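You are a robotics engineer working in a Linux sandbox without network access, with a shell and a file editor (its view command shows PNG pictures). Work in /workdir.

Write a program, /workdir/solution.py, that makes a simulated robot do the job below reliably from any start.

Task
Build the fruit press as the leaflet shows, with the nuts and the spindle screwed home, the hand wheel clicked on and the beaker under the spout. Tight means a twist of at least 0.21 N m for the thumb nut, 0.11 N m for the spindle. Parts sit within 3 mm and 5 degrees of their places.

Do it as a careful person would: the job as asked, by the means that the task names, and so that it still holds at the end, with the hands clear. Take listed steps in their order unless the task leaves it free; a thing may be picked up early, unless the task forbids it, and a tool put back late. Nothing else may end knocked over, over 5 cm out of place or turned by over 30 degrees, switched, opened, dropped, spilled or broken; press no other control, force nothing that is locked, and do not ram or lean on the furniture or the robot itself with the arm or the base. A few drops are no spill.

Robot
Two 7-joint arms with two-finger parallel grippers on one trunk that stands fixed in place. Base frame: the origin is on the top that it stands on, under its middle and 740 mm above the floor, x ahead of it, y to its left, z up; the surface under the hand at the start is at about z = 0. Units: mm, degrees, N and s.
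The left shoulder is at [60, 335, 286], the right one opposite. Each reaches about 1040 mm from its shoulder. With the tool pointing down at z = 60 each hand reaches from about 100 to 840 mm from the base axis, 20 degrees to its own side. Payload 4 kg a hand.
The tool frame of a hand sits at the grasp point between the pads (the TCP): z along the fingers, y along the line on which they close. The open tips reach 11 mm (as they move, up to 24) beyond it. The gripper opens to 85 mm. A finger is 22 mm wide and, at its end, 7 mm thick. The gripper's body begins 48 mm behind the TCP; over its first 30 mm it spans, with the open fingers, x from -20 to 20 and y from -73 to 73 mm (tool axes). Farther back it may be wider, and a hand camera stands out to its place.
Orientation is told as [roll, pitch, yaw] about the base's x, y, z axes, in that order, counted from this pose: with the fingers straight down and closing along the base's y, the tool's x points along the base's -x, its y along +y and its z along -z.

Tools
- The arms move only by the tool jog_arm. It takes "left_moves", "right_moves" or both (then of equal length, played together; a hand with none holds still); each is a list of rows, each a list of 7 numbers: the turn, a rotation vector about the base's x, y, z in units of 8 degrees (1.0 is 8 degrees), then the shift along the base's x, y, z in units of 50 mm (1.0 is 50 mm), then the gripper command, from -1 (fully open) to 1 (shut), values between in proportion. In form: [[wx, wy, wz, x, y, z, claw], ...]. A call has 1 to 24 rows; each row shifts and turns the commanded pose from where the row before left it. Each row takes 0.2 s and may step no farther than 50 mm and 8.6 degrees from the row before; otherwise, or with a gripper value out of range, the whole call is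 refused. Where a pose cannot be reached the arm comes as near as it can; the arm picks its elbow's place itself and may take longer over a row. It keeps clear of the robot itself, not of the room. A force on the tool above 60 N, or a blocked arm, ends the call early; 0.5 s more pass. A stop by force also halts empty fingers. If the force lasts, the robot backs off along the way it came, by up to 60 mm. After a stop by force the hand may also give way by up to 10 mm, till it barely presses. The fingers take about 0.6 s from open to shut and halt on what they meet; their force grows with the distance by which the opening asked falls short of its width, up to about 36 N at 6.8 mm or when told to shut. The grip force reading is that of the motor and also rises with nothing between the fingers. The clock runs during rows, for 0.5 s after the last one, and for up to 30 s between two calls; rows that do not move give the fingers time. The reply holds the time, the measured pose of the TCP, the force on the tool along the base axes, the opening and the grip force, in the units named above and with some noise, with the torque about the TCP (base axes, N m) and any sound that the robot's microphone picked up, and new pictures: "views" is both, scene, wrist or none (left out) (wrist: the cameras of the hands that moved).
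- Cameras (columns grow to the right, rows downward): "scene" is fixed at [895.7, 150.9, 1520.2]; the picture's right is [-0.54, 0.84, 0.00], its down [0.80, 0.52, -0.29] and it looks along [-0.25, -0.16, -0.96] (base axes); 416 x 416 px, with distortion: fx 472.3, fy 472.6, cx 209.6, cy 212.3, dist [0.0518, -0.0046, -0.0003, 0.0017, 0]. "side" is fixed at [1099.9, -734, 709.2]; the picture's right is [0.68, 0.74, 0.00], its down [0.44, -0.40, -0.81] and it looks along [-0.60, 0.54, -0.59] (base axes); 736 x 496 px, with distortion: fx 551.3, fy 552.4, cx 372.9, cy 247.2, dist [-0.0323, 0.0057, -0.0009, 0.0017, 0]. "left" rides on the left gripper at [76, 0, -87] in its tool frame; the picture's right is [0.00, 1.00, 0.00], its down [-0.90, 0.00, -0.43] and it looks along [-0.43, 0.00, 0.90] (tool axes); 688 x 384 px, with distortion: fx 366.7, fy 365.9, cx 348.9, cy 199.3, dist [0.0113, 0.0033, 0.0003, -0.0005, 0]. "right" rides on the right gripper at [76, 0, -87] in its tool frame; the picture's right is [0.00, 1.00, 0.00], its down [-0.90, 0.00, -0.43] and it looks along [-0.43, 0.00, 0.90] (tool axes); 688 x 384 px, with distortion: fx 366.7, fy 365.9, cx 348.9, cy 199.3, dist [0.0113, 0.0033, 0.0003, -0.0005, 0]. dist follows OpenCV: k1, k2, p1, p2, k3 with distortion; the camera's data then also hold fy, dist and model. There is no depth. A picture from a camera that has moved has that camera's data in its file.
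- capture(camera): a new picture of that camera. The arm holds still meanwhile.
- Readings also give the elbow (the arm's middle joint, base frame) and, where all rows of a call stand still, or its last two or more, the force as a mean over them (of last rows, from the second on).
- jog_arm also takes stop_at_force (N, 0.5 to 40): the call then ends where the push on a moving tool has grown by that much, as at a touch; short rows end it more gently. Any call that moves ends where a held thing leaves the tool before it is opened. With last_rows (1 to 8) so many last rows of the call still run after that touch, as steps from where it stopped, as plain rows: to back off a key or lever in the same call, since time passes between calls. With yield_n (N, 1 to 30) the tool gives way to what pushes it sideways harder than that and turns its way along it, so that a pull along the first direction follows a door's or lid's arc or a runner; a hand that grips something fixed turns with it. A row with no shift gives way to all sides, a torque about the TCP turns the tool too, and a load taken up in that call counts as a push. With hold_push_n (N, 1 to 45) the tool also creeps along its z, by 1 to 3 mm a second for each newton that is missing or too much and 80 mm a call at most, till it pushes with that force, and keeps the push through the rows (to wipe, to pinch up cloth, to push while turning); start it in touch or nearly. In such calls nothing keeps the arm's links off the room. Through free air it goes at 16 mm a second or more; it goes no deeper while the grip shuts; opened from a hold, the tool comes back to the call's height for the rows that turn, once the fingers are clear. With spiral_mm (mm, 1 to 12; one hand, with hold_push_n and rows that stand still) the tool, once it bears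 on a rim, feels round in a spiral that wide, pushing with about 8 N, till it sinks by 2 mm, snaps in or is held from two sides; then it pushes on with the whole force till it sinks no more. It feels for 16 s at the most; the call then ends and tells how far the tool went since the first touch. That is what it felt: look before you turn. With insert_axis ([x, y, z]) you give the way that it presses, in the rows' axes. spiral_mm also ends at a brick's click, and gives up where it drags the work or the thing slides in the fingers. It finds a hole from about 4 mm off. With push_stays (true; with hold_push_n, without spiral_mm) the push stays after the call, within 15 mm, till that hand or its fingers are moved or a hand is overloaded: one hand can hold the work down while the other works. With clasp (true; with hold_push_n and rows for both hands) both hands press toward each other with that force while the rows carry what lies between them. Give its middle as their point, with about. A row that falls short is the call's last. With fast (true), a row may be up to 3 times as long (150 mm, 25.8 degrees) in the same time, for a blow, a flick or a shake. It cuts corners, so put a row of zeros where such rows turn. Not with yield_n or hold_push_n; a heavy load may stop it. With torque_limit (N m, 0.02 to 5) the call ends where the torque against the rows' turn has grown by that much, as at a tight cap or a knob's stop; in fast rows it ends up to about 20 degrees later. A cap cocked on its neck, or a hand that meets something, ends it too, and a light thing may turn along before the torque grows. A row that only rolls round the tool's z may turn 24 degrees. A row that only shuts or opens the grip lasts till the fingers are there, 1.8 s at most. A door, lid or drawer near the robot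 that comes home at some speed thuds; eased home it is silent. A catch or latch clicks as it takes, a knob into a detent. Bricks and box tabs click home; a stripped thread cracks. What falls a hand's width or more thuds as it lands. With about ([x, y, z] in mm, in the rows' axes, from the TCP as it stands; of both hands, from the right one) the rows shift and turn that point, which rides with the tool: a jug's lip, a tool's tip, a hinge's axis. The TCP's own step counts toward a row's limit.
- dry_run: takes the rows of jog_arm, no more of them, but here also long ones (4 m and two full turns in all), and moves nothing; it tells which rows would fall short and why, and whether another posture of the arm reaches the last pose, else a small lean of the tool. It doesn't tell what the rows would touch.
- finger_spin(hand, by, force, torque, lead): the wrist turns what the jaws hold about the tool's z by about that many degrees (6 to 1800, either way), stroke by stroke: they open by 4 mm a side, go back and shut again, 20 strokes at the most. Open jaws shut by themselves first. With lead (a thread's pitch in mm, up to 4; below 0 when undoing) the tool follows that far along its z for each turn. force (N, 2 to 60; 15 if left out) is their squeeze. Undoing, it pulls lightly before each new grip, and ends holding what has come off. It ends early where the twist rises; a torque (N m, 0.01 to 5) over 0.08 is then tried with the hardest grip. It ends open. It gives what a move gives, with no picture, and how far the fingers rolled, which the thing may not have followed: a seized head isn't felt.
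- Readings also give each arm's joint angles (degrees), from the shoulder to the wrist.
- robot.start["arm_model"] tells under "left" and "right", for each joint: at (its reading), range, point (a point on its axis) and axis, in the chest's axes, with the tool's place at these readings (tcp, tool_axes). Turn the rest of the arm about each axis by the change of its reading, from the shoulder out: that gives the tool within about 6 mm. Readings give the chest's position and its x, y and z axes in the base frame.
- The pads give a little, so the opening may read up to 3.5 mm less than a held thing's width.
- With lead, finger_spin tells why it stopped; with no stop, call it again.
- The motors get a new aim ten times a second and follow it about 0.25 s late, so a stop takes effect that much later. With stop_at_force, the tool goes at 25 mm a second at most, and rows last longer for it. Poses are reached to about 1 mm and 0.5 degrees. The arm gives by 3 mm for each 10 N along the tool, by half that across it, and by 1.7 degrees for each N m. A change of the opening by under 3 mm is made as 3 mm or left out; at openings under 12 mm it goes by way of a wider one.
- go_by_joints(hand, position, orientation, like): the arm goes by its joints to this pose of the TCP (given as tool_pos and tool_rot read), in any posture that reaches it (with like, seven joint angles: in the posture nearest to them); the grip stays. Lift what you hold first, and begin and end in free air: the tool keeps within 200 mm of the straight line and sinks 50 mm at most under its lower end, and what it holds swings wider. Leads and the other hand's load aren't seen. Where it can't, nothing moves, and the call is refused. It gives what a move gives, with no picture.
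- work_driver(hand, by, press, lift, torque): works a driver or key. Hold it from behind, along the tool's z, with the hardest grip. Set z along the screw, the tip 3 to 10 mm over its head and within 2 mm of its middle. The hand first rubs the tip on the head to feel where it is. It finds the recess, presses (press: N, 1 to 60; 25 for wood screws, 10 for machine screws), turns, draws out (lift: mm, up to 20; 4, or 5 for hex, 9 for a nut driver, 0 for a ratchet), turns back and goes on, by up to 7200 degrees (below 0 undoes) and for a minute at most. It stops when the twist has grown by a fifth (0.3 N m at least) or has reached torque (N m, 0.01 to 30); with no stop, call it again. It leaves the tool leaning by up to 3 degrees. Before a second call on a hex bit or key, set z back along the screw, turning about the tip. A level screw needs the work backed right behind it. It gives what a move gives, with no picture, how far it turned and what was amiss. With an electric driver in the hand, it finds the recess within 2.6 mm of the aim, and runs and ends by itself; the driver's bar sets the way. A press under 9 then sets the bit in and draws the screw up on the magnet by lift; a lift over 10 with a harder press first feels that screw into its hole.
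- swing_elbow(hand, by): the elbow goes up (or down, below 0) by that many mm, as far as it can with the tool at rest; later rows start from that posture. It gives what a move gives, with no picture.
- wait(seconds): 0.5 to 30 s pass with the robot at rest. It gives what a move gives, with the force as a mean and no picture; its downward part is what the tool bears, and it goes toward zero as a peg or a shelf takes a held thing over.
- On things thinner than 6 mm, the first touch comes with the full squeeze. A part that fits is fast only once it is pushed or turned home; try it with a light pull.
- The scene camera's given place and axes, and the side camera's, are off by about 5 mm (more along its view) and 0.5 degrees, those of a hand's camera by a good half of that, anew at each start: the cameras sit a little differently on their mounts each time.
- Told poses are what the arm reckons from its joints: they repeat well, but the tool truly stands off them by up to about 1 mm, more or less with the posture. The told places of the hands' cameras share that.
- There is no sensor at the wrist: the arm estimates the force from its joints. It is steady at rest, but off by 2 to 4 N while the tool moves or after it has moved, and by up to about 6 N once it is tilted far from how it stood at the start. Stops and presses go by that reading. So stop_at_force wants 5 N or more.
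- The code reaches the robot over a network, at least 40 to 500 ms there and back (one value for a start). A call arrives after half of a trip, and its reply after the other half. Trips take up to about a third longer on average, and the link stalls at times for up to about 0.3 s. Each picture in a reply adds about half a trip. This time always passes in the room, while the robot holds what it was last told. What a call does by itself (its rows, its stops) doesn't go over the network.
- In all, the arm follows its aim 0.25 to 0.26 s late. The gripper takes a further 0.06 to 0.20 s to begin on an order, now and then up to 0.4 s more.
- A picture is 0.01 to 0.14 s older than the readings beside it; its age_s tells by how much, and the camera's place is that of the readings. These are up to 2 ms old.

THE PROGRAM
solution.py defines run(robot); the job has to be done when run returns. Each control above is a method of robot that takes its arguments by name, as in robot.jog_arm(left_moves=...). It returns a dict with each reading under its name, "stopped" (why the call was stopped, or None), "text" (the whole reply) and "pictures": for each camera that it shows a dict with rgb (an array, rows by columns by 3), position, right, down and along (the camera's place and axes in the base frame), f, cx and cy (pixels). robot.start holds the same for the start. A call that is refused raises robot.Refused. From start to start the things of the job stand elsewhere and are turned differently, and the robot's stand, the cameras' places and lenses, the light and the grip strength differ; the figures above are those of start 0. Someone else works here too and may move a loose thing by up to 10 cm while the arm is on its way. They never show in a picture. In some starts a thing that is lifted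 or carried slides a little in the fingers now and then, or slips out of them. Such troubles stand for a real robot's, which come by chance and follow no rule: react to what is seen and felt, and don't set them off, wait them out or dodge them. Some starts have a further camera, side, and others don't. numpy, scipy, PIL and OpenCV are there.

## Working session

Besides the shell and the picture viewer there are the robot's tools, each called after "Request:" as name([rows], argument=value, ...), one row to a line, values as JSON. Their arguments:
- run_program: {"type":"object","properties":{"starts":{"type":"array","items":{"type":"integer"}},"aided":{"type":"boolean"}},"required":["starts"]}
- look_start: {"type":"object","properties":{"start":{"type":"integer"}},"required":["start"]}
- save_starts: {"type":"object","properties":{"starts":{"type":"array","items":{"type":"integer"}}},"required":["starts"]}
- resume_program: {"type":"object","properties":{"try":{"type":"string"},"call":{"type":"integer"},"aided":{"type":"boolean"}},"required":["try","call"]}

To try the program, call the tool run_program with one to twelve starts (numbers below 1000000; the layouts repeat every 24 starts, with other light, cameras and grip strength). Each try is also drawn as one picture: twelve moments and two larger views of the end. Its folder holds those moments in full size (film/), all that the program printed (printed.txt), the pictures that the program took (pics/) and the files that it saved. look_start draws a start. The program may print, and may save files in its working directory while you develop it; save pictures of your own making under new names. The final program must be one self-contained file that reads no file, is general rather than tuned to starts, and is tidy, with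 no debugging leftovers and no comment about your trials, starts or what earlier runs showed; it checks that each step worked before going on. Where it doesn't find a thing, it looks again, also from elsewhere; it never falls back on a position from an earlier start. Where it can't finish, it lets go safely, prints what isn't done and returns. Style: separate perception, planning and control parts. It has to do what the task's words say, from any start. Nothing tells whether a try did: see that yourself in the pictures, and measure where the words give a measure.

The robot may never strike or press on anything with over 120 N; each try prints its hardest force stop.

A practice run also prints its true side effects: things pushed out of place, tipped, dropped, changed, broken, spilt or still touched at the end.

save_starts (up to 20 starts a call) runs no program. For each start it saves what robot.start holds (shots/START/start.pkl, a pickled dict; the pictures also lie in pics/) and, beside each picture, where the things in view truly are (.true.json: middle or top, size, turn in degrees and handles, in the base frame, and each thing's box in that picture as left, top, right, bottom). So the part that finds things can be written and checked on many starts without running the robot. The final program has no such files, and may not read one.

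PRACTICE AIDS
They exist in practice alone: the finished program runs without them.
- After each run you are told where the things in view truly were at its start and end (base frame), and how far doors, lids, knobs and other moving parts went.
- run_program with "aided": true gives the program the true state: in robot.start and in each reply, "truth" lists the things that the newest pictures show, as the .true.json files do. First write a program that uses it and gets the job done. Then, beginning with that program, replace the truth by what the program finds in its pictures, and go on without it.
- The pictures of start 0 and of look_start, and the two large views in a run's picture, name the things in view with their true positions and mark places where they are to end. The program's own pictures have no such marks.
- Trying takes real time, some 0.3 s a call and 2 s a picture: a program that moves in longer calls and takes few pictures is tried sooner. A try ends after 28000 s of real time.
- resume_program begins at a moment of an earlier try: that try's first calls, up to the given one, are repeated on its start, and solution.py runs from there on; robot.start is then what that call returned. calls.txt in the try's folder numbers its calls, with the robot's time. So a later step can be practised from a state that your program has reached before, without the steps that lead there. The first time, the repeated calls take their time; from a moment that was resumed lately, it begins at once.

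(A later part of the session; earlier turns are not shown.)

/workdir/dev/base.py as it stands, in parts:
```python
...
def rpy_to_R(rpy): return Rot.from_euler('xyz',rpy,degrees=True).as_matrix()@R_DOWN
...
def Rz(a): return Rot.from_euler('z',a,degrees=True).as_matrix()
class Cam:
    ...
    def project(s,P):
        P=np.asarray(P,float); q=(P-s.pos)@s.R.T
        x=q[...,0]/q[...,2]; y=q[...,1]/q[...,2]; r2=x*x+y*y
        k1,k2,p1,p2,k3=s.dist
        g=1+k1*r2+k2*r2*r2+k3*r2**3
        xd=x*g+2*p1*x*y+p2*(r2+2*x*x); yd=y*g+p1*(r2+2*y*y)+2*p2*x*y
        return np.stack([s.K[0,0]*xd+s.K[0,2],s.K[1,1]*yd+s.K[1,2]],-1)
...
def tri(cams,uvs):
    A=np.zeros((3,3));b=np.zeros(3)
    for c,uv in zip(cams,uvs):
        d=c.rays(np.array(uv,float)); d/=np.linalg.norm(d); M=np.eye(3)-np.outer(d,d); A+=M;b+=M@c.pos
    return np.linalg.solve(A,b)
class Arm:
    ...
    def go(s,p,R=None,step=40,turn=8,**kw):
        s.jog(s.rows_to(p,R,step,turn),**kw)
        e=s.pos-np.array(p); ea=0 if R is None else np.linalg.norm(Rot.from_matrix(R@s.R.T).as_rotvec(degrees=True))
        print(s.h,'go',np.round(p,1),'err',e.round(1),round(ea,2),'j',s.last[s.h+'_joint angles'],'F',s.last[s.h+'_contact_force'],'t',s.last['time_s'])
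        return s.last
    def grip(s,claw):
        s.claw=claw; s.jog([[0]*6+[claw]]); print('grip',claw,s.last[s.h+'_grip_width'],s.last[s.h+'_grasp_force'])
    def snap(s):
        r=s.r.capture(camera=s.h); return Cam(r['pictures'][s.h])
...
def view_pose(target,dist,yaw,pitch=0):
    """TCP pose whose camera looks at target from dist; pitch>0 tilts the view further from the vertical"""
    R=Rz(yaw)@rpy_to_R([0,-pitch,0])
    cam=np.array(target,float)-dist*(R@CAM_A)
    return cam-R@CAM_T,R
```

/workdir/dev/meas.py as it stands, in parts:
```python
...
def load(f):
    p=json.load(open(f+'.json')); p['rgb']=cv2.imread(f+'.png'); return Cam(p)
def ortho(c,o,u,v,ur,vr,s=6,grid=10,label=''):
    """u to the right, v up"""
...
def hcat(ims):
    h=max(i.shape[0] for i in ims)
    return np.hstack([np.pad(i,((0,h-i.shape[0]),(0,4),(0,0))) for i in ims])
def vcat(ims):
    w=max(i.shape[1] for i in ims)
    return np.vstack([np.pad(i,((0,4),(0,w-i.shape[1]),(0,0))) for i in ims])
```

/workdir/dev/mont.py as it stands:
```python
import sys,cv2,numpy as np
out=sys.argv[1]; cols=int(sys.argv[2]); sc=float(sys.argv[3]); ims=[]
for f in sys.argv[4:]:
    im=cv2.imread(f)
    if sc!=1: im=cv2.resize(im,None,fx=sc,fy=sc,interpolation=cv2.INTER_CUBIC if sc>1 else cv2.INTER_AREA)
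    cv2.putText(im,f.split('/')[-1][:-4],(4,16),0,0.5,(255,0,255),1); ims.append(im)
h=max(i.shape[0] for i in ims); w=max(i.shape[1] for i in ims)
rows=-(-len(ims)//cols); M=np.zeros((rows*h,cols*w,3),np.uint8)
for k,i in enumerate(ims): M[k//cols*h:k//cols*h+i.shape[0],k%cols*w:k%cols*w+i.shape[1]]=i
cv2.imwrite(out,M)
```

View /workdir/tmp/a.png

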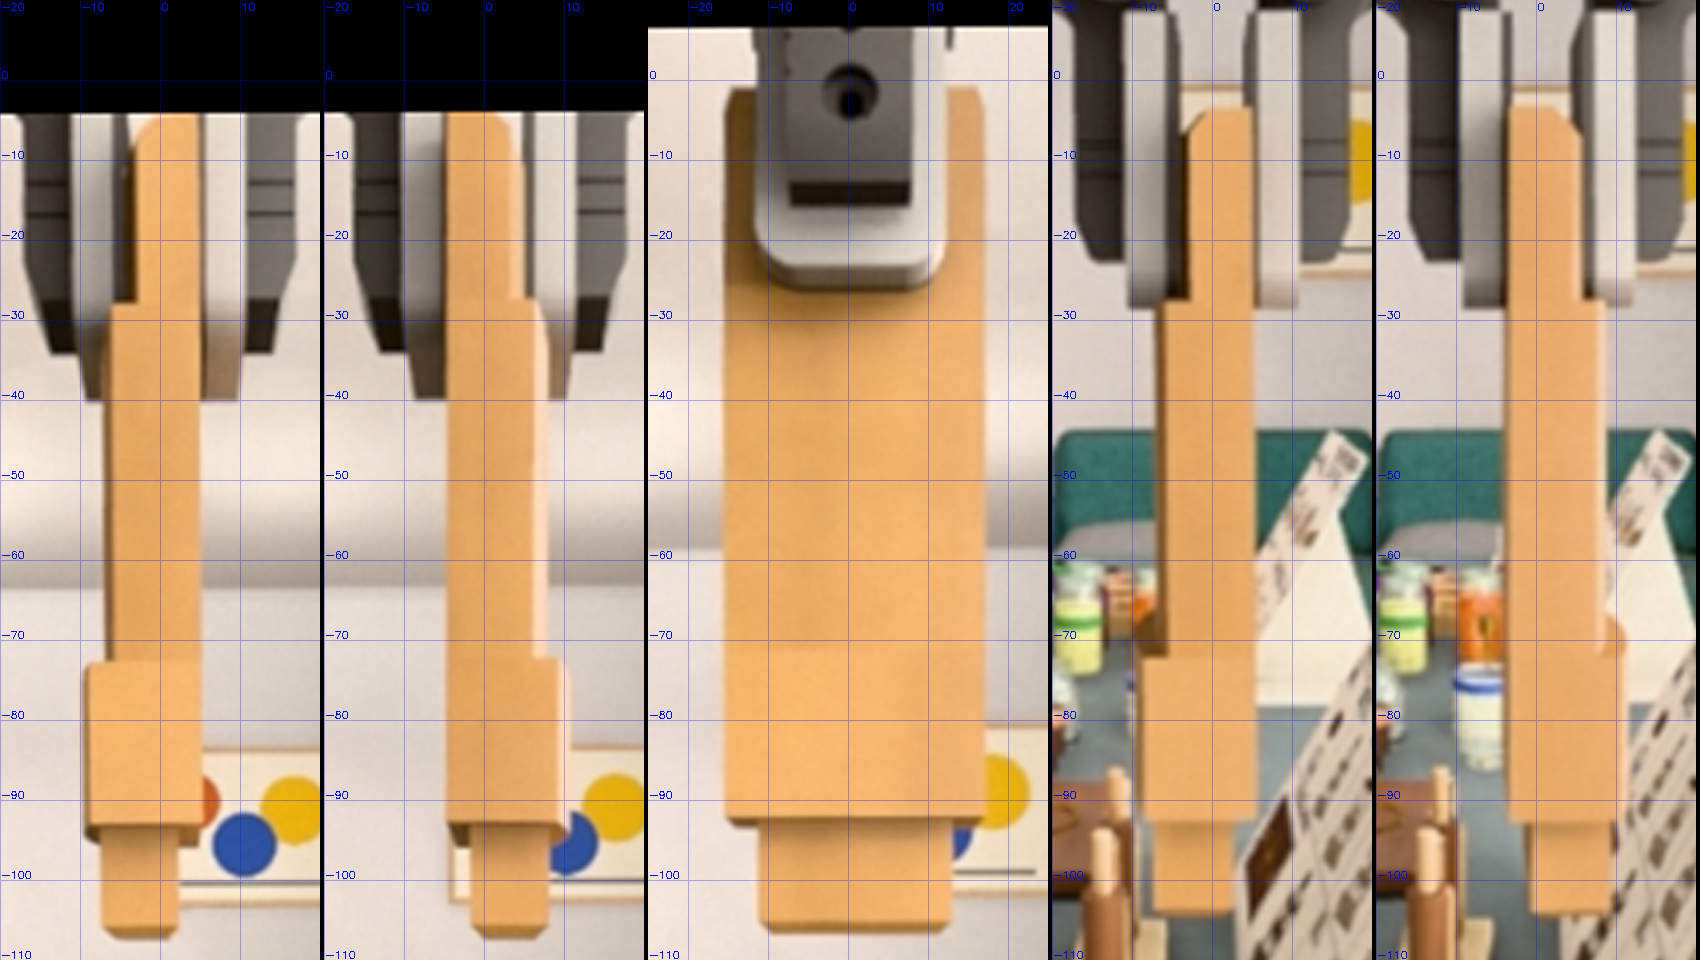

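View /workdir/tmp/b.png

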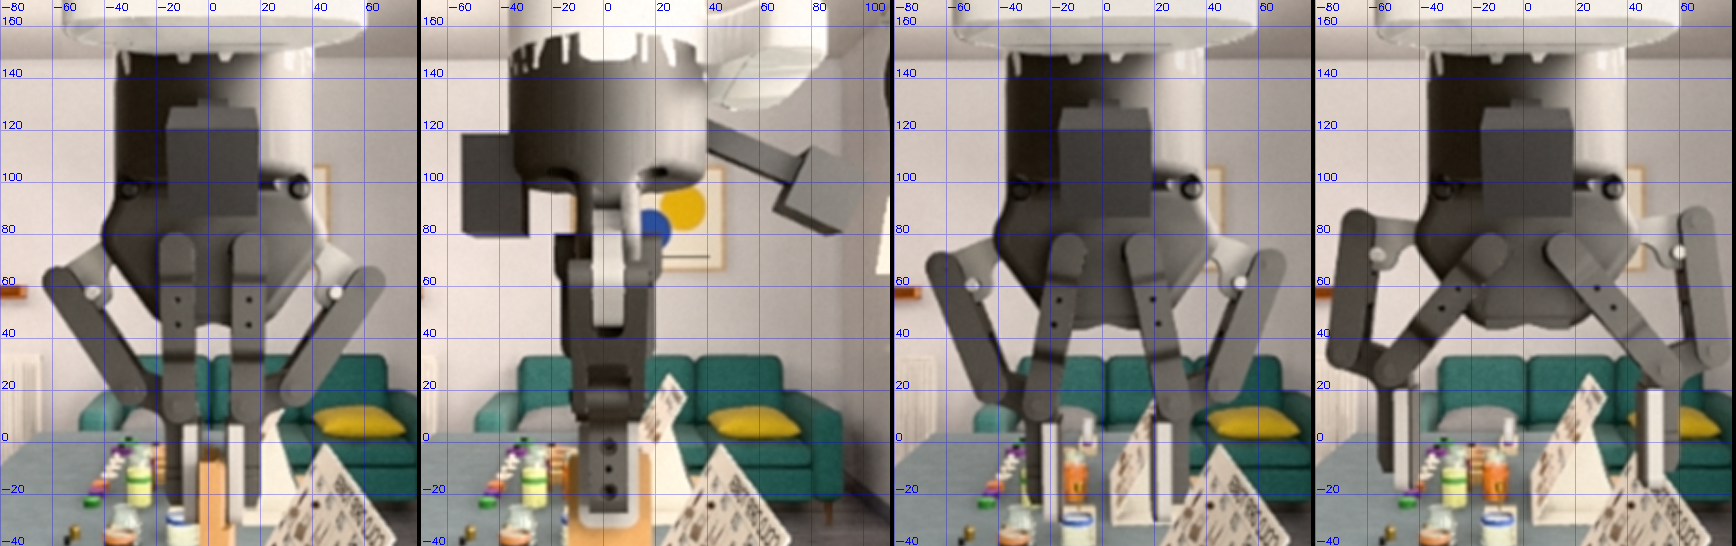

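```bash
cd /workdir; cat > tools_d.py <<'E'
import sys; sys.path.insert(0,'dev')
from meas import *
from scipy.optimize import least_squares
P='runs/004_start21/pics/'
names=['065_left','070_left','075_left','079_left','084_left','089_left','093_left']
cams=[load(P+n) for n in names]
cen=[(829-550,774-614),(1378-1100,760-614),(281,1080-921),(829-550,1151-921),(1384-1100,1081-921),(283,1388-1228),(833-550,1384-1228)]
c0=tri(cams,[np.array(c)/.8 for c in cen]); print(c0)
u=np.array([np.cos(np.radians(10)),np.sin(np.radians(10)),0]); v=np.cross([0,0,1],u)
cv2.imwrite('tmp/a.png',hcat([ortho(cams[i],c0,u,v,(-75,100),(-75,75),5) for i in (2,3)]))
E
python3 tools_d.py
```

```text
[502.76 251.26  75.63]
```

View /workdir/tmp/a.png

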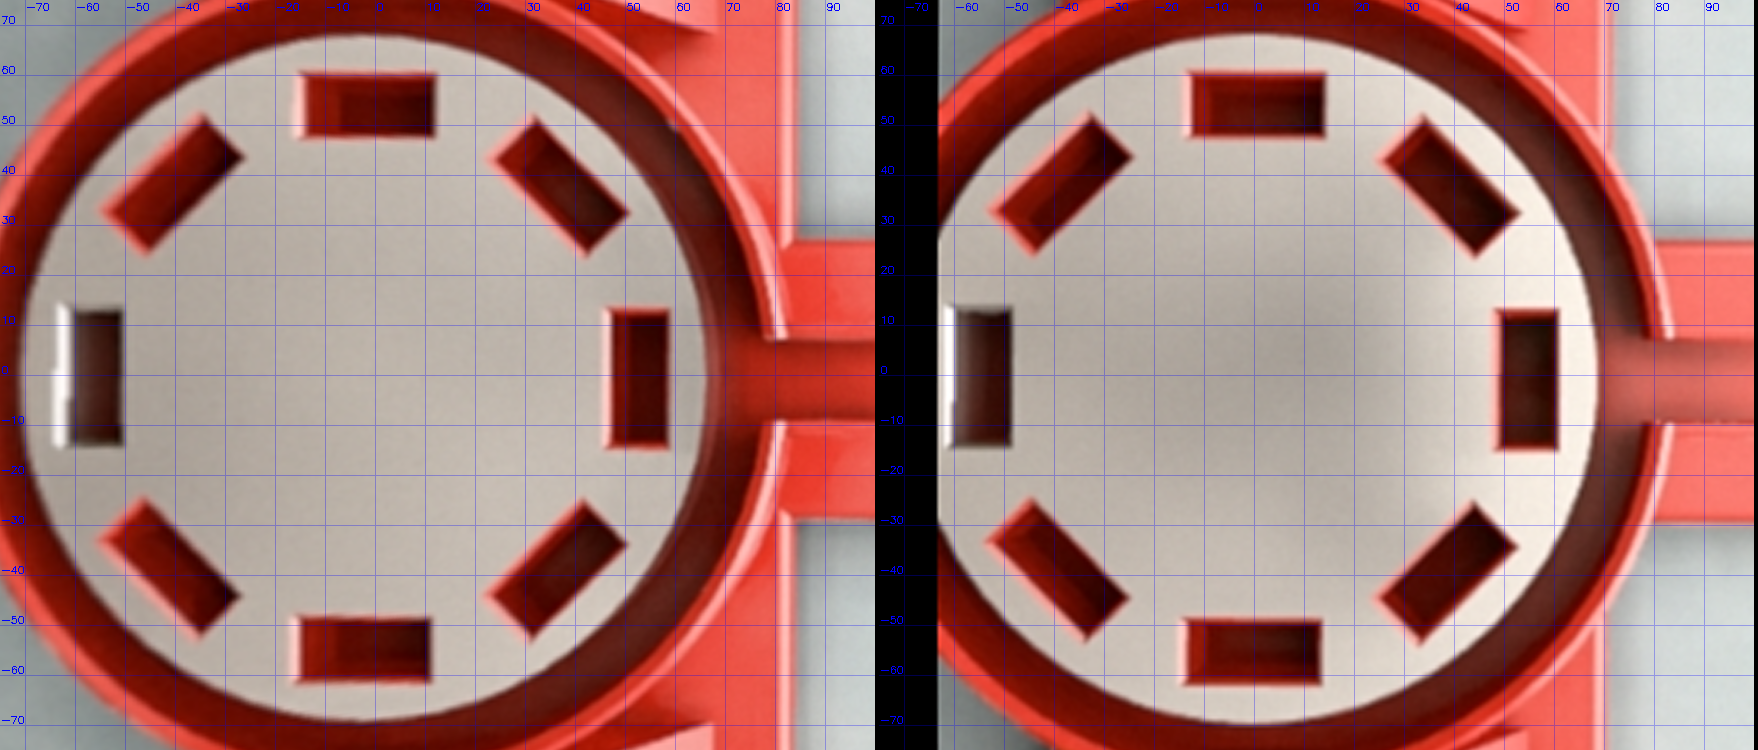

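```bash
cd /workdir; cat > tools_d.py <<'E'
import sys; sys.path.insert(0,'dev')
from meas import *
P='runs/003_start21/pics/'
def uv(a): u=np.array([np.cos(np.radians(a)),np.sin(np.radians(a)),0]); return u,np.cross([0,0,1],u)
ims=[ortho(load(P+'048_left'),[453,497,16],*uv(8),(-90,90),(-70,70),4.6),ortho(load(P+'034_right'),[504,26,16],*uv(-6),(-90,90),(-70,70),4.6)]
ims2=[ortho(load(P+'059_left'),[716,513,20],*uv(85),(-125,125),(-25,25),6.6)]
cv2.imwrite('tmp/a.png',vcat([hcat(ims),hcat(ims2)]))
E
python3 tools_d.py
```

```text
(no output)
```

View /workdir/tmp/a.png

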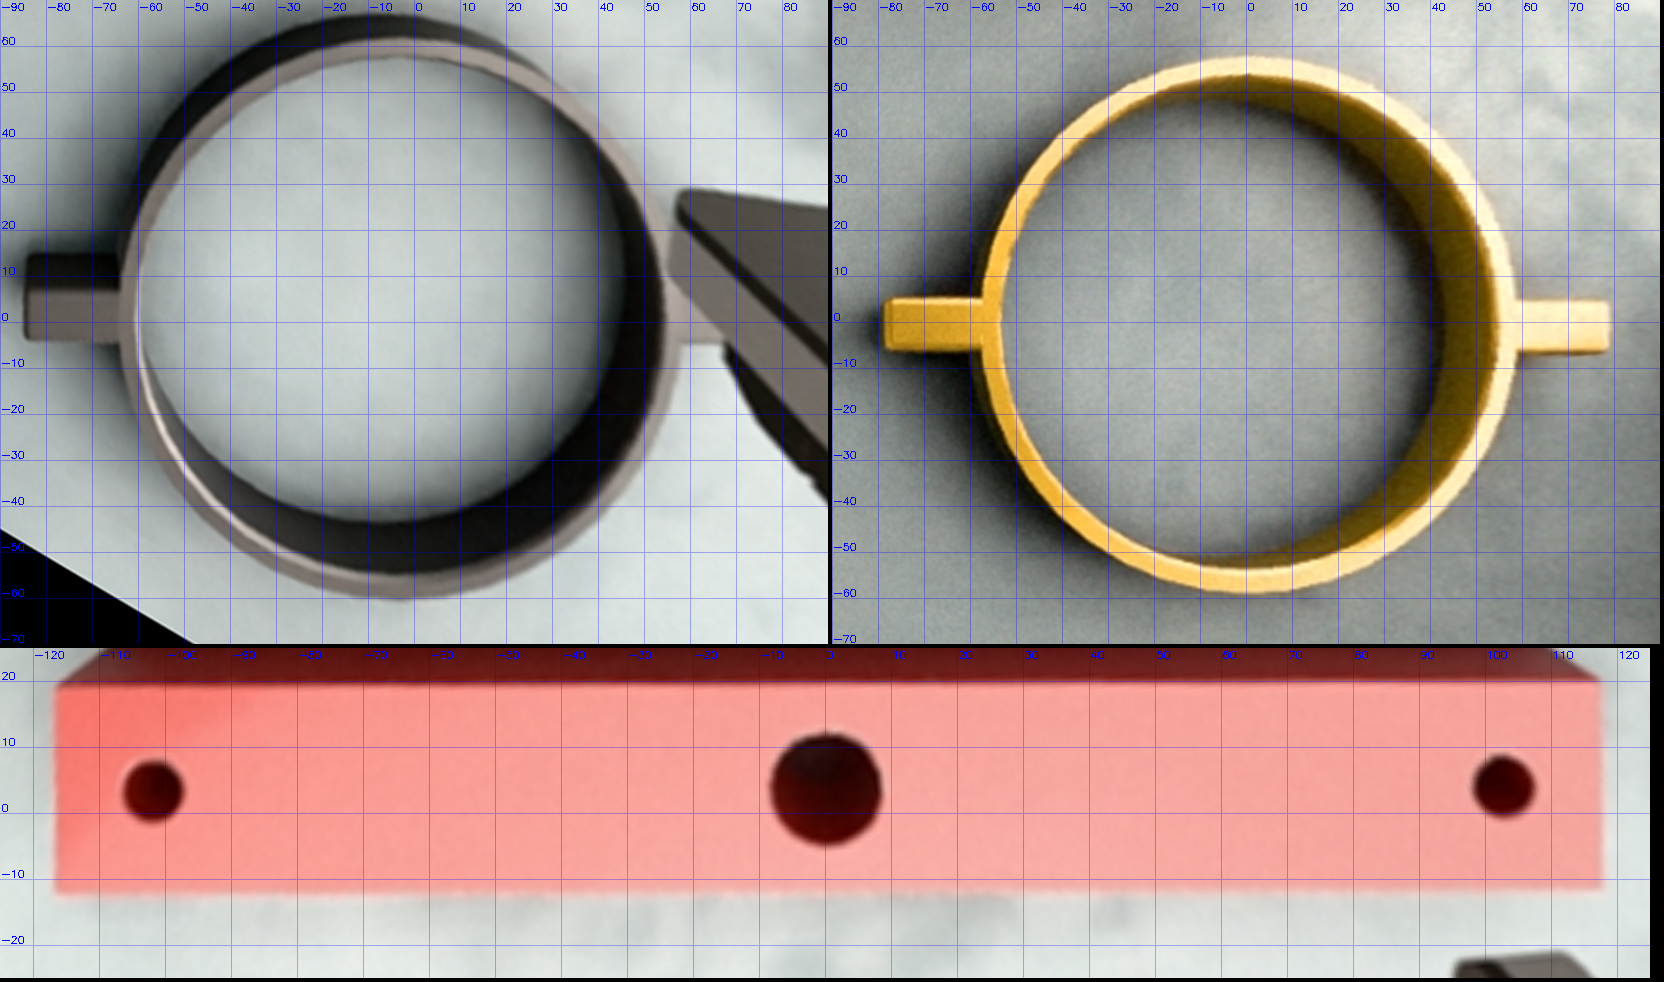

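```bash
cd /workdir; cat >> dev/meas.py <<'E'
import copy
from scipy.optimize import least_squares
def corrected(c,d):
    c=copy.copy(c); c.pos=c.pos+np.array(d[:3])@c.R; c.R=Rot.from_rotvec(d[3:6],degrees=True).as_matrix().T@c.R
    if len(d)>6: c.K=c.K.copy(); c.K[0,0]*=1+d[6]/100; c.K[1,1]*=1+d[6]/100
    return c
def circle(cx,cy,z,r,n=48):
    a=np.arange(n)*2*np.pi/n
    return np.c_[cx+r*np.cos(a),cy+r*np.sin(a),np.full(n,z)],np.c_[-np.sin(a),np.cos(a),np.zeros(n)]
def seg(a,b,n):
    a=np.array(a,float);b=np.array(b,float);t=(np.arange(n)+1)/(n+1)
    return a+t[:,None]*(b-a),np.tile((b-a)/np.linalg.norm(b-a),(n,1))
def join(L): return np.vstack([l[0] for l in L]),np.vstack([l[1] for l in L])
def rect(cx,cy,z,sx,sy,nx=3,ny=3):
    c=[(cx-sx/2,cy-sy/2,z),(cx+sx/2,cy-sy/2,z),(cx+sx/2,cy+sy/2,z),(cx-sx/2,cy+sy/2,z)]
    return join([seg(c[i],c[(i+1)%4],(nx,ny)[i%2]) for i in range(4)])
def xf(m,x,y,a,z=0):
    R=Rz(a); return m[0]@R.T+[x,y,z],m[1]@R.T
def find_edges(c,P,T,reach,feat=None):
    uv=c.project(P); t=c.project(P+.3*T)-uv; t/=np.linalg.norm(t,axis=1)[:,None]; n=np.c_[-t[:,1],t[:,0]]
    s=np.arange(-reach-1,reach+1.01,.5)
    im=c.rgb.astype(np.float32) if feat is None else feat(c.rgb.astype(np.float32))
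    acc=0
    for k in (-1,0,1):
        q=(uv[:,None]+s[None,:,None]*n[:,None]+k*t[:,None]).astype(np.float32)
        acc=acc+cv2.remap(im,q[...,0],q[...,1],cv2.INTER_LINEAR,borderMode=cv2.BORDER_REPLICATE).reshape(len(P),len(s),-1)/3
    g=np.linalg.norm(acc[:,2:]-acc[:,:-2],axis=2); s=s[1:-1]
    i=np.argmax(g[:,1:-1],1)+1; r=np.arange(len(P))
    a,b,cc=g[r,i-1],g[r,i],g[r,i+1]
    off=s[i]+.5*np.clip((a-cc)/(2*(a-2*b+cc)-1e-6),-1,1)
    h,w=c.rgb.shape[:2]
    ok=(b>8)&(b>=a)&(b>=cc)&(uv[:,0]>3)&(uv[:,0]<w-4)&(uv[:,1]>3)&(uv[:,1]<h-4)
    return uv+off[:,None]*n,n,ok
def bundle(cams,model,x0,camd,reaches=(8,5,3,2,2),feat=None,prior=None):
    x=np.array(x0,float)
    for reach in reaches:
        obs=[]
        for c in cams:
            P,T=model(x); obs.append(find_edges(corrected(c,camd(x)),P,T,reach,feat))
        def res(x):
            P,T=model(x)
            r=[(((corrected(c,camd(x)).project(P)-e)*n).sum(1))[ok] for c,(e,n,ok) in zip(cams,obs)]
            if prior: r.append(prior(x))
            return np.concatenate(r)
        o=least_squares(res,x,loss='cauchy',f_scale=max(.4,reach/5)); x=o.x
    print('n',len(o.fun),'med',np.median(np.abs(o.fun)).round(3))
    return x
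E
cat > tools_d.py <<'E'
import sys; sys.path.insert(0,'dev')
from meas import *
P='runs/004_start21/pics/'
cams=[load(P+n) for n in ['065_left','070_left','075_left','079_left','084_left','089_left','093_left']]+[load('runs/003_start21/pics/'+n) for n in ('042_left','044_left')]
def model(x):
    L=[circle(0,0,x[3],x[4])]+[xf(rect(x[5],0,x[3],x[6],x[7],3,6),0,0,45*k) for k in range(8)]
    return xf(join(L),*x[:3])
x=bundle(cams,model,[503,251.5,10,84,66.5,52.5,13,27, 0,3.5,0,0,0,0],lambda x:x[8:14],feat=lambda im:im[...,1])
print(x)
x=bundle(cams,model,list(x)+[0],lambda x:x[8:15],reaches=(2,2),feat=lambda im:im[...,1])
print(x)
E
python3 tools_d.py
```

```text
n 1713 med 0.241
[503.99 252.08   9.5   89.07  64.33  51.    11.41  25.32  -0.06   3.4    3.26   0.09  -0.25   0.11]
n 1713 med 0.242
[504.   252.07   9.38  89.32  63.87  50.65  11.31  25.08   0.44   3.99   1.01   0.17  -0.34   0.22   1.37]
```

```bash
cd /workdir; cat > tools_d.py <<'E'
import sys; sys.path.insert(0,'dev')
from meas import *
D=[-0.06,3.4,3.26,0.09,-0.25,0.11]
P='runs/004_start21/pics/'; Q='runs/003_start21/pics/'
def L(f): return corrected(load(f),D)
def uv(a): u=np.array([np.cos(np.radians(a)),np.sin(np.radians(a)),0]); return u,np.cross([0,0,1],u)
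u,v=uv(9.5); c=np.array([504,252.1,0]); Z=np.array([0,0,1.])
def vert(cam,p,r,zr,s=6):
    d=np.array(p,float)-cam.pos; d[2]=0; d/=np.linalg.norm(d); return ortho(cam,[p[0],p[1],0],np.cross(d,Z),Z,(-r,r),zr,s)
a=[vert(L(P+'105_left'),c+102*v,20,(190,255),7),vert(L(P+'093_left'),c-102*v,20,(190,255),7),vert(L(Q+'050_left'),[444,632],30,(40,110),6.5),vert(L(Q+'055_left'),[577,556],22,(-10,45),7),vert(L(Q+'055_left'),[585,620],35,(-10,50),7)]
b=[ortho(L(P+'100_left'),c,u,Z,(50,150),(-5,105),5),ortho(L(P+'079_left'),c+10*Z,u,v,(50,150),(-50,50),5),ortho(L(P+'065_left'),c+10*Z,u,v,(-100,150),(-50,130),2.8)]
cv2.imwrite('tmp/a.png',vcat([hcat(a),hcat(b)]))
E
python3 tools_d.py
```

```text
Traceback (most recent call last):
  File "/workdir/tools_d.py", line 10, in <module>
    a=[vert(L(P+'105_left'),c+102*v,20,(190,255),7),vert(L(P+'093_left'),c-102*v,20,(190,255),7),vert(L(Q+'050_left'),[444,632],30,(40,110),6.5),vert(L(Q+'055_left'),[577,556],22,(-10,45),7),vert(L(Q+'055_left'),[585,620],35,(-10,50),7)]
                                                                                                 ~~~~^^^^^^^^^^^^^^^^^^^^^^^^^^^^^^^^^^^^^^^^^^^
  File "/workdir/tools_d.py", line 9, in vert
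    d=np.array(p,float)-cam.pos; d[2]=0; d/=np.linalg.norm(d); return ortho(cam,[p[0],p[1],0],np.cross(d,Z),Z,(-r,r),zr,s)
      ~~~~~~~~~~~~~~~~~^~~~~~~~
ValueError: operands could not be broadcast together with shapes (2,) (3,) 
```

View /workdir/tmp/a.png

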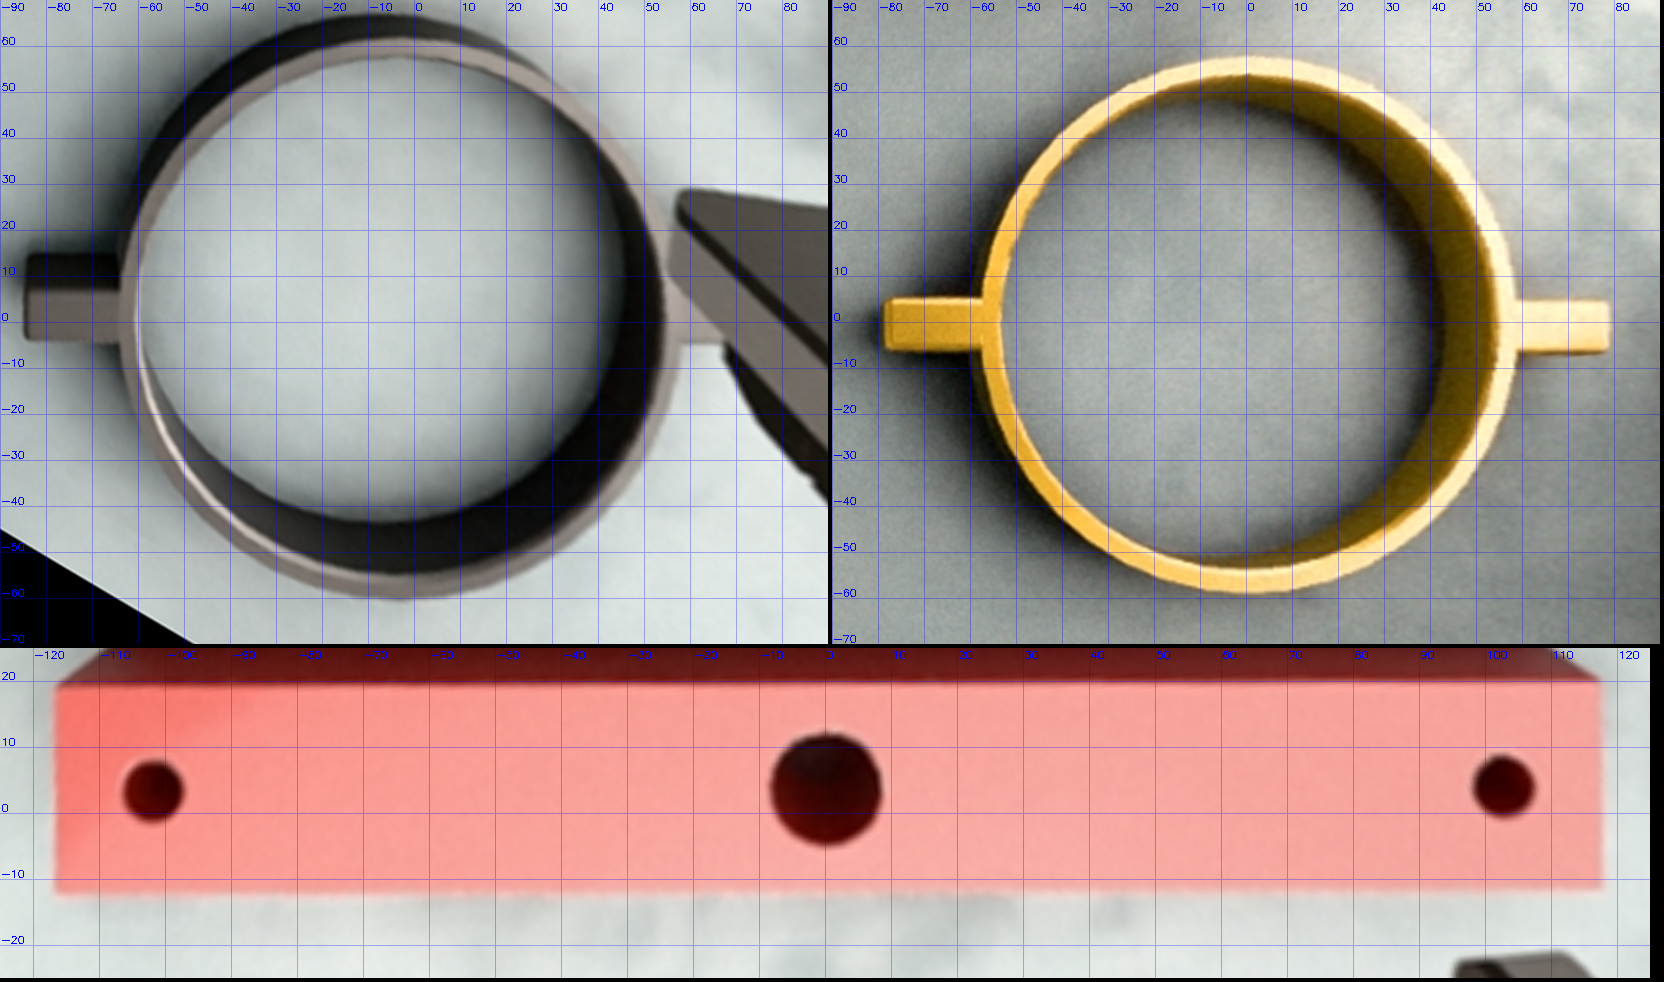

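```bash
cd /workdir; sed -i 's/d=np.array(p,float)-cam.pos; d\[2\]=0/d=np.array([p[0],p[1],0.])-cam.pos; d[2]=0/' tools_d.py; cat >> tools_d.py <<'E'
print('pin top',tri([L(Q+'048_left'),L(Q+'050_left')],[np.array([427,264])/1.2,np.array([1252-826,285])/1.2]))
print('head top',tri([L(Q+'048_left'),L(Q+'050_left')],[np.array([426,248])/1.2,np.array([1252-826,255])/1.2]))
print('wheel top',tri([L(Q+'052_left'),L(Q+'055_left')],[np.array([424,709-461])/1.2,np.array([1294-826,715-461])/1.2]))
print('nut top',tri([L(Q+'052_left'),L(Q+'055_left')],[np.array([250,685-461])/1.2,np.array([1142-826,699-461])/1.2]))
for a,b in [((338,205),(1162,196)),((447,139),(1277,145)),((509,244),(1336,220))]:
    print('block',tri([L(Q+'048_left'),L(Q+'050_left')],[np.array(a)/1.2,(np.array(b)-[826,0])/1.2]))
E
python3 tools_d.py
```

```text
pin top [445.72 634.37  86.71]
head top [446.33 634.41  71.56]
wheel top [585.62 621.11  25.89]
nut top [577.5  556.08  22.33]
block [436.26 594.06  46.29]
block [405.82 644.12  46.23]
block [458.76 676.19  43.37]
```

View /workdir/tmp/a.png

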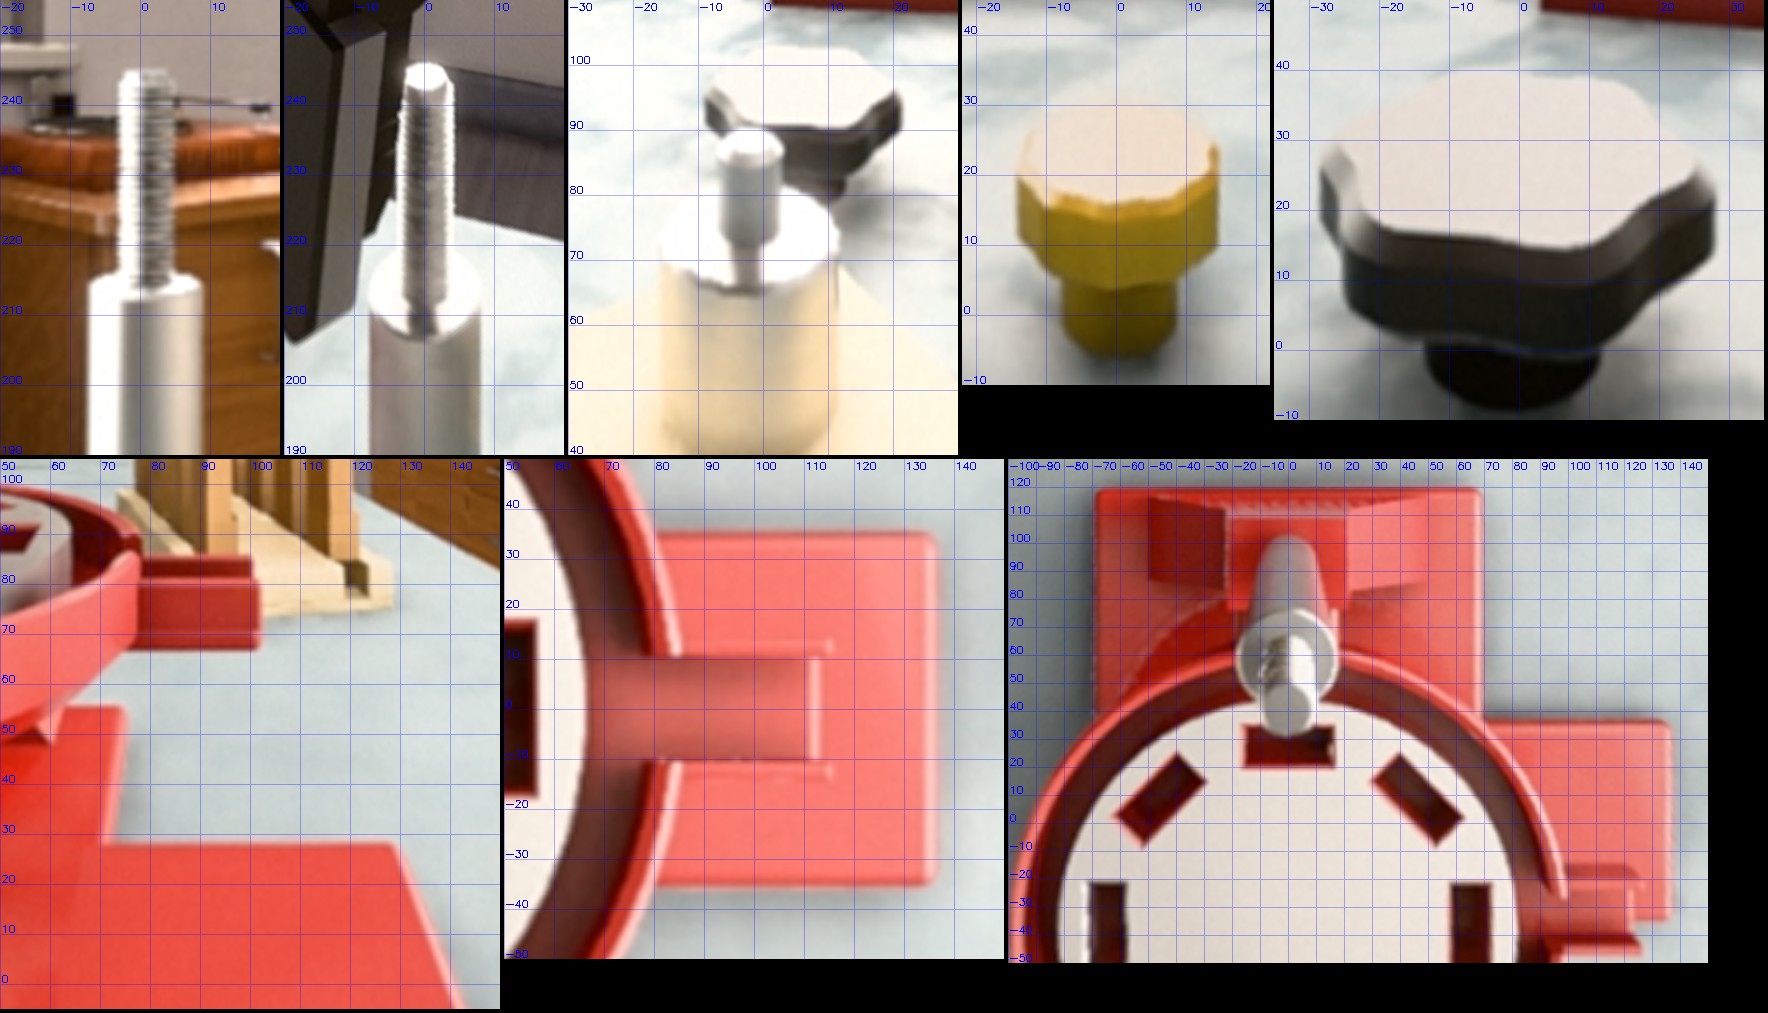

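```bash
cd /workdir; cat > dev/ex3.py <<'E'
def claw(w): return 1-2*w/85.
def run(robot):
    L=Arm(robot,'left');Rr=Arm(robot,'right')
    Rr.go([450,-250,380],rpy_to_R([0,0,-90]))
    Rr.go([400,-100,380],rpy_to_R([0,0,-179]))
    Rr.go([380,100,330]); Rr.grip(-1)
    for y,(x,z),d in [(212,(277,45),150),(112,(275,45),150)]:
        p,R=view_pose([x,y,z],d,-179,8)
        Rr.go(p+[30,0,30],R);Rr.go(p,R); Rr.snap()
    Rr.go([380,100,380]); Rr.go([420,-100,420],rpy_to_R([0,0,-270]))
    show=np.array([420,150,450.])
    def look(zoff):
        for pi,d in ((64.5,150),(100,150)):
            p,R=view_pose(show+[0,0,zoff],d,-270,pi); Rr.go(p,R); Rr.snap()
    p,R=view_pose(show,170,-270,64.5); Rr.go(p,R)
    R=rpy_to_R([0,0,-180+.1])
    L.go([450,500,330],rpy_to_R([0,0,-90])); L.go([500,550,300],R)
    for name,(x,y),z,w in [('nut',(577.4,556),34,45),('wheel',(585.6,621.1),33,75),('spindle',(446,634.4),78,45),('beaker',(731,307),50,65)]:
        L.go([x-30,y,200],R); L.grip(claw(w)); L.go([x,y,z+70],R); L.snap(); L.go([x,y,z],R,step=10,stop_at_force=8); L.snap(); L.grip(1); L.snap()
        L.go([x,y,z+70],R,step=10); L.snap(); print(name,robot.wait(seconds=1)['left_contact_force'])
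        L.go([x-100,y+50,330],R); L.go(show,R); look(-30)
        L.go([x-100,y+50,330],R); L.go([x,y,z+70],R); L.go([x,y,z+70],R); L.go([x,y,z],R,step=10,stop_at_force=8); L.grip(claw(w)); L.go([x,y,z+100],R)
E
cat dev/base.py dev/ex3.py > solution.py
```

```text
(no output)
```

Request:
run_program(starts=[21])

```text
start 21: the program ran to its end; ended at 175 s after 107 calls; force stops 0; side effects: none; picture: runs/005_start21/film.png
truly, at the start (base frame, mm): fruit press base middle [532.0, 257.0, 123.0], turned 100.0 degrees; stave middle [697.0, -153.0, 57.0], turned -93.0 degrees; stave middle [700.0, -102.0, 57.0], turned -93.0 degrees; stave middle [703.0, -50.0, 57.0], turned -93.0 degrees; stave middle [705.0, 2.0, 57.0], turned -93.0 degrees; stave middle [641.0, -151.0, 57.0], turned -93.0 degrees; stave middle [644.0, -99.0, 57.0], turned -93.0 degrees; stave middle [647.0, -47.0, 57.0], turned -93.0 degrees; stave middle [649.0, 5.0, 57.0], turned -93.0 degrees; black hoop middle [453.0, 497.0, 8.0], turned 98.0 degrees; brass hoop middle [504.0, 26.0, 8.0], turned 84.0 degrees; plunger middle [404.0, -104.0, 51.0], turned 98.0 degrees; cross beam middle [716.0, 513.0, 10.0], turned 85.0 degrees; juice beaker middle [731.0, 307.0, 24.0], turned 91.0 degrees; thumb nut middle [603.0, 472.0, 12.0], turned 95.0 degrees; thumb nut middle [577.0, 556.0, 12.0], turned 87.0 degrees
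truly, at the end (base frame, mm): fruit press base middle [532.0, 257.0, 123.0], turned 100.0 degrees; stave middle [697.0, -153.0, 57.0], turned -93.0 degrees; stave middle [700.0, -102.0, 57.0], turned -93.0 degrees; stave middle [703.0, -50.0, 57.0], turned -93.0 degrees; stave middle [705.0, 2.0, 57.0], turned -93.0 degrees; stave middle [641.0, -151.0, 57.0], turned -93.0 degrees; stave middle [644.0, -99.0, 57.0], turned -93.0 degrees; stave middle [647.0, -47.0, 57.0], turned -93.0 degrees; stave middle [649.0, 5.0, 57.0], turned -93.0 degrees; black hoop middle [453.0, 497.0, 8.0], turned 98.0 degrees; brass hoop middle [504.0, 26.0, 8.0], turned 84.0 degrees; plunger middle [404.0, -104.0, 51.0], turned 98.0 degrees; cross beam middle [716.0, 513.0, 10.0], turned 85.0 degrees; juice beaker middle [731.0, 308.0, 24.0], turned 91.0 degrees; thumb nut middle [603.0, 472.0, 12.0], turned 95.0 degrees; thumb nut middle [577.0, 557.0, 12.0], turned 86.0 degrees
F [-5.3, -2.6, -0.5] t 122.8
right go [420.  100.4 422.8] err [ 0.8 -0.5  0.1] 0.29 j [4.9, 34.4, -19.7, 117.3, -108.3, 79.7, -24.1] F [-7.5, -3.4, -0.5] t 124.7
left go [346.  684.4 330. ] err [ 0.3 -1.1  1.5] 0.37 j [-48.7, 19.7, 3.7, 77.8, -1.4, 82.4, 52.0] F [-1.8, 1.0, -0.5] t 129.0
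left go [446.  634.4 148. ] err [-0.4  0.7 -0.3] 0.37 j [-37.5, 33.8, 1.7, 90.7, -1.3, 55.9, 39.7] F [-0.1, 0.3, -1.1] t 131.6
left go [446.  634.4 148. ] err [-0.6  0.4  0.1] 0.35 j [-37.1, 33.5, 1.9, 91.1, -1.0, 55.4, 39.3] F [0.1, -0.4, -1.4] t 132.4
left go [446.  634.4  78. ] err [ 0.6 -0.1  0.7] 0.51 j [-37.5, 39.6, 1.5, 95.3, -1.7, 45.0, 39.4] F [-2.4, 0.1, 4.4] t 135.9
grip -0.05882352941176472 45.0 0.0
left go [446.  634.4 178. ] err [ 0.2  0.4 -0.7] 0.22 j [-37.1, 31.6, 1.8, 88.5, -0.8, 60.1, 39.0] F [-0.6, -1.1, -0.6] t 138.9
left go [701 307 200] err [ 0.6 -0.6 -0.6] 0.14 j [2.4, 51.5, 1.1, 45.5, -0.7, 82.9, -1.8] F [-1.9, 1.5, 0.9] t 141.9
grip -0.5294117647058822 64.8 0.0
left go [731 307 120] err [ 0.  -0.4  0.7] 0.5 j [2.0, 60.2, 0.9, 41.6, -1.2, 78.4, -1.4] F [-0.3, 1.4, 1.8] t 144.1
left go [731 307  50] err [ 0.  -0.2 -0.2] 0.22 j [2.3, 64.0, 1.1, 46.6, -1.0, 69.6, -1.6] F [0.1, 2.7, 1.2] t 147.8
grip 1 46.5 34.6
left go [731 307 120] err [-0.4 -0.3  0.5] 0.14 j [2.3, 59.9, 1.2, 42.3, -0.9, 77.8, -1.6] F [-0.6, -1.5, 1.3] t 152.1
beaker [-0.6, -1.1, 1.3]
left go [631 357 330] err [-0.4  0.5 -1. ] 0.22 j [-2.5, 37.9, 0.9, 48.3, -0.4, 94.0, 3.0] F [-0.7, -1.1, 0.6] t 155.8
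left go [420. 150. 450.] err [0.7 0.1 0.9] 0.22 j [22.7, 13.4, -5.3, 64.7, 1.4, 102.1, -27.7] F [0.1, 2.1, -0.6] t 158.2
right go [420.  111.2 451. ] err [-0.6  0.8  0.1] 0.1 j [18.5, 14.1, -7.1, 96.5, -70.0, 58.7, -80.6] F [-6.3, -1.3, -0.9] t 159.9
right go [420.  100.4 422.8] err [ 0.2 -0.3 -0.6] 0.32 j [7.4, 33.5, -16.2, 117.6, -108.9, 81.0, -25.2] F [-6.6, -4.2, -1.2] t 161.8
left go [631 357 330] err [ 0.4  1.2 -0.6] 0.41 j [-2.4, 37.4, 1.4, 49.1, -0.8, 93.1, 3.2] F [-0.8, 0.2, 0.2] t 164.4
left go [731 307 120] err [0.  0.1 1.7] 0.41 j [2.1, 59.8, 1.4, 42.3, -1.6, 77.8, -1.2] F [-2.4, 0.1, 0.3] t 167.0
left go [731 307 120] err [-0.1 -1.5 -0.8] 0.6 j [2.6, 60.3, 1.6, 41.6, -1.2, 78.4, -1.2] F [-0.6, 0.0, 2.7] t 168.6
left go [731 307  50] err [0.2 0.1 0.1] 0.17 j [2.4, 63.8, 1.6, 47.1, -1.4, 69.1, -1.4] F [-1.5, 1.5, 2.0] t 172.0
grip -0.5294117647058822 65.1 0.0
left go [731 307 150] err [-0.6  0.3 -0.2] 0.17 j [2.4, 58.6, 1.7, 39.7, -1.3, 81.6, -1.5] F [-1.0, 1.3, -0.4] t 174.5
```

```bash
cd /workdir; grep -E "grip|STOP|^nut|^wheel|^spindle|^beaker" runs/005_start21/printed.txt | cut -c1-200; P=runs/005_start21/pics; R=($(ls $P/*right.png | grep -v 000_)); echo ${R[@]}; python3 - <<'E'
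import glob,cv2,numpy as np
R=sorted(f for f in glob.glob('/workdir/runs/005_start21/pics/*right.png') if '000_' not in f)
ims=[cv2.resize(np.rot90(cv2.imread(f),2)[40:340,190:490],None,fx=1.4,fy=1.4,interpolation=cv2.INTER_CUBIC) for f in R[2:]]
top=np.hstack([cv2.resize(np.rot90(cv2.imread(f),2)[100:384,134:554],None,fx=2,fy=2,interpolation=cv2.INTER_CUBIC) for f in R[:2]])
cv2.imwrite('/workdir/tmp/a.png',np.vstack([top,np.hstack(ims[0::2]),np.hstack(ims[1::2])]))
E
F=($(ls $P/*left.png | grep -v 000_)); python3 dev/mont.py tmp/b.png 4 0.6 ${F[@]}
```

```text
grip -1 85.2 0.0
grip -0.05882352941176472 45.3 0.0
grip 1 30.1 35.0
nut [-1.6, -0.4, -1.6]
grip -0.05882352941176472 45.0 0.0
grip -0.7647058823529411 75.6 0.1
grip 1 57.7 34.8
wheel [1.4, -0.9, -1.0]
grip -0.7647058823529411 75.3 0.0
grip -0.05882352941176472 45.3 0.1
grip 1 27.6 34.8
spindle [-1.2, 0.1, -1.7]
grip -0.05882352941176472 45.0 0.0
grip -0.5294117647058822 64.8 0.0
grip 1 46.5 34.6
beaker [-0.6, -1.1, 1.3]
grip -0.5294117647058822 65.1 0.0
runs/005_start21/pics/009_right.png runs/005_start21/pics/012_right.png runs/005_start21/pics/038_right.png runs/005_start21/pics/040_right.png runs/005_start21/pics/067_right.png runs/005_start21/pics/069_right.png runs/005_start21/pics/095_right.png runs/005_start21/pics/097_right.png runs/005_start21/pics/122_right.png runs/005_start21/pics/125_right.png
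```

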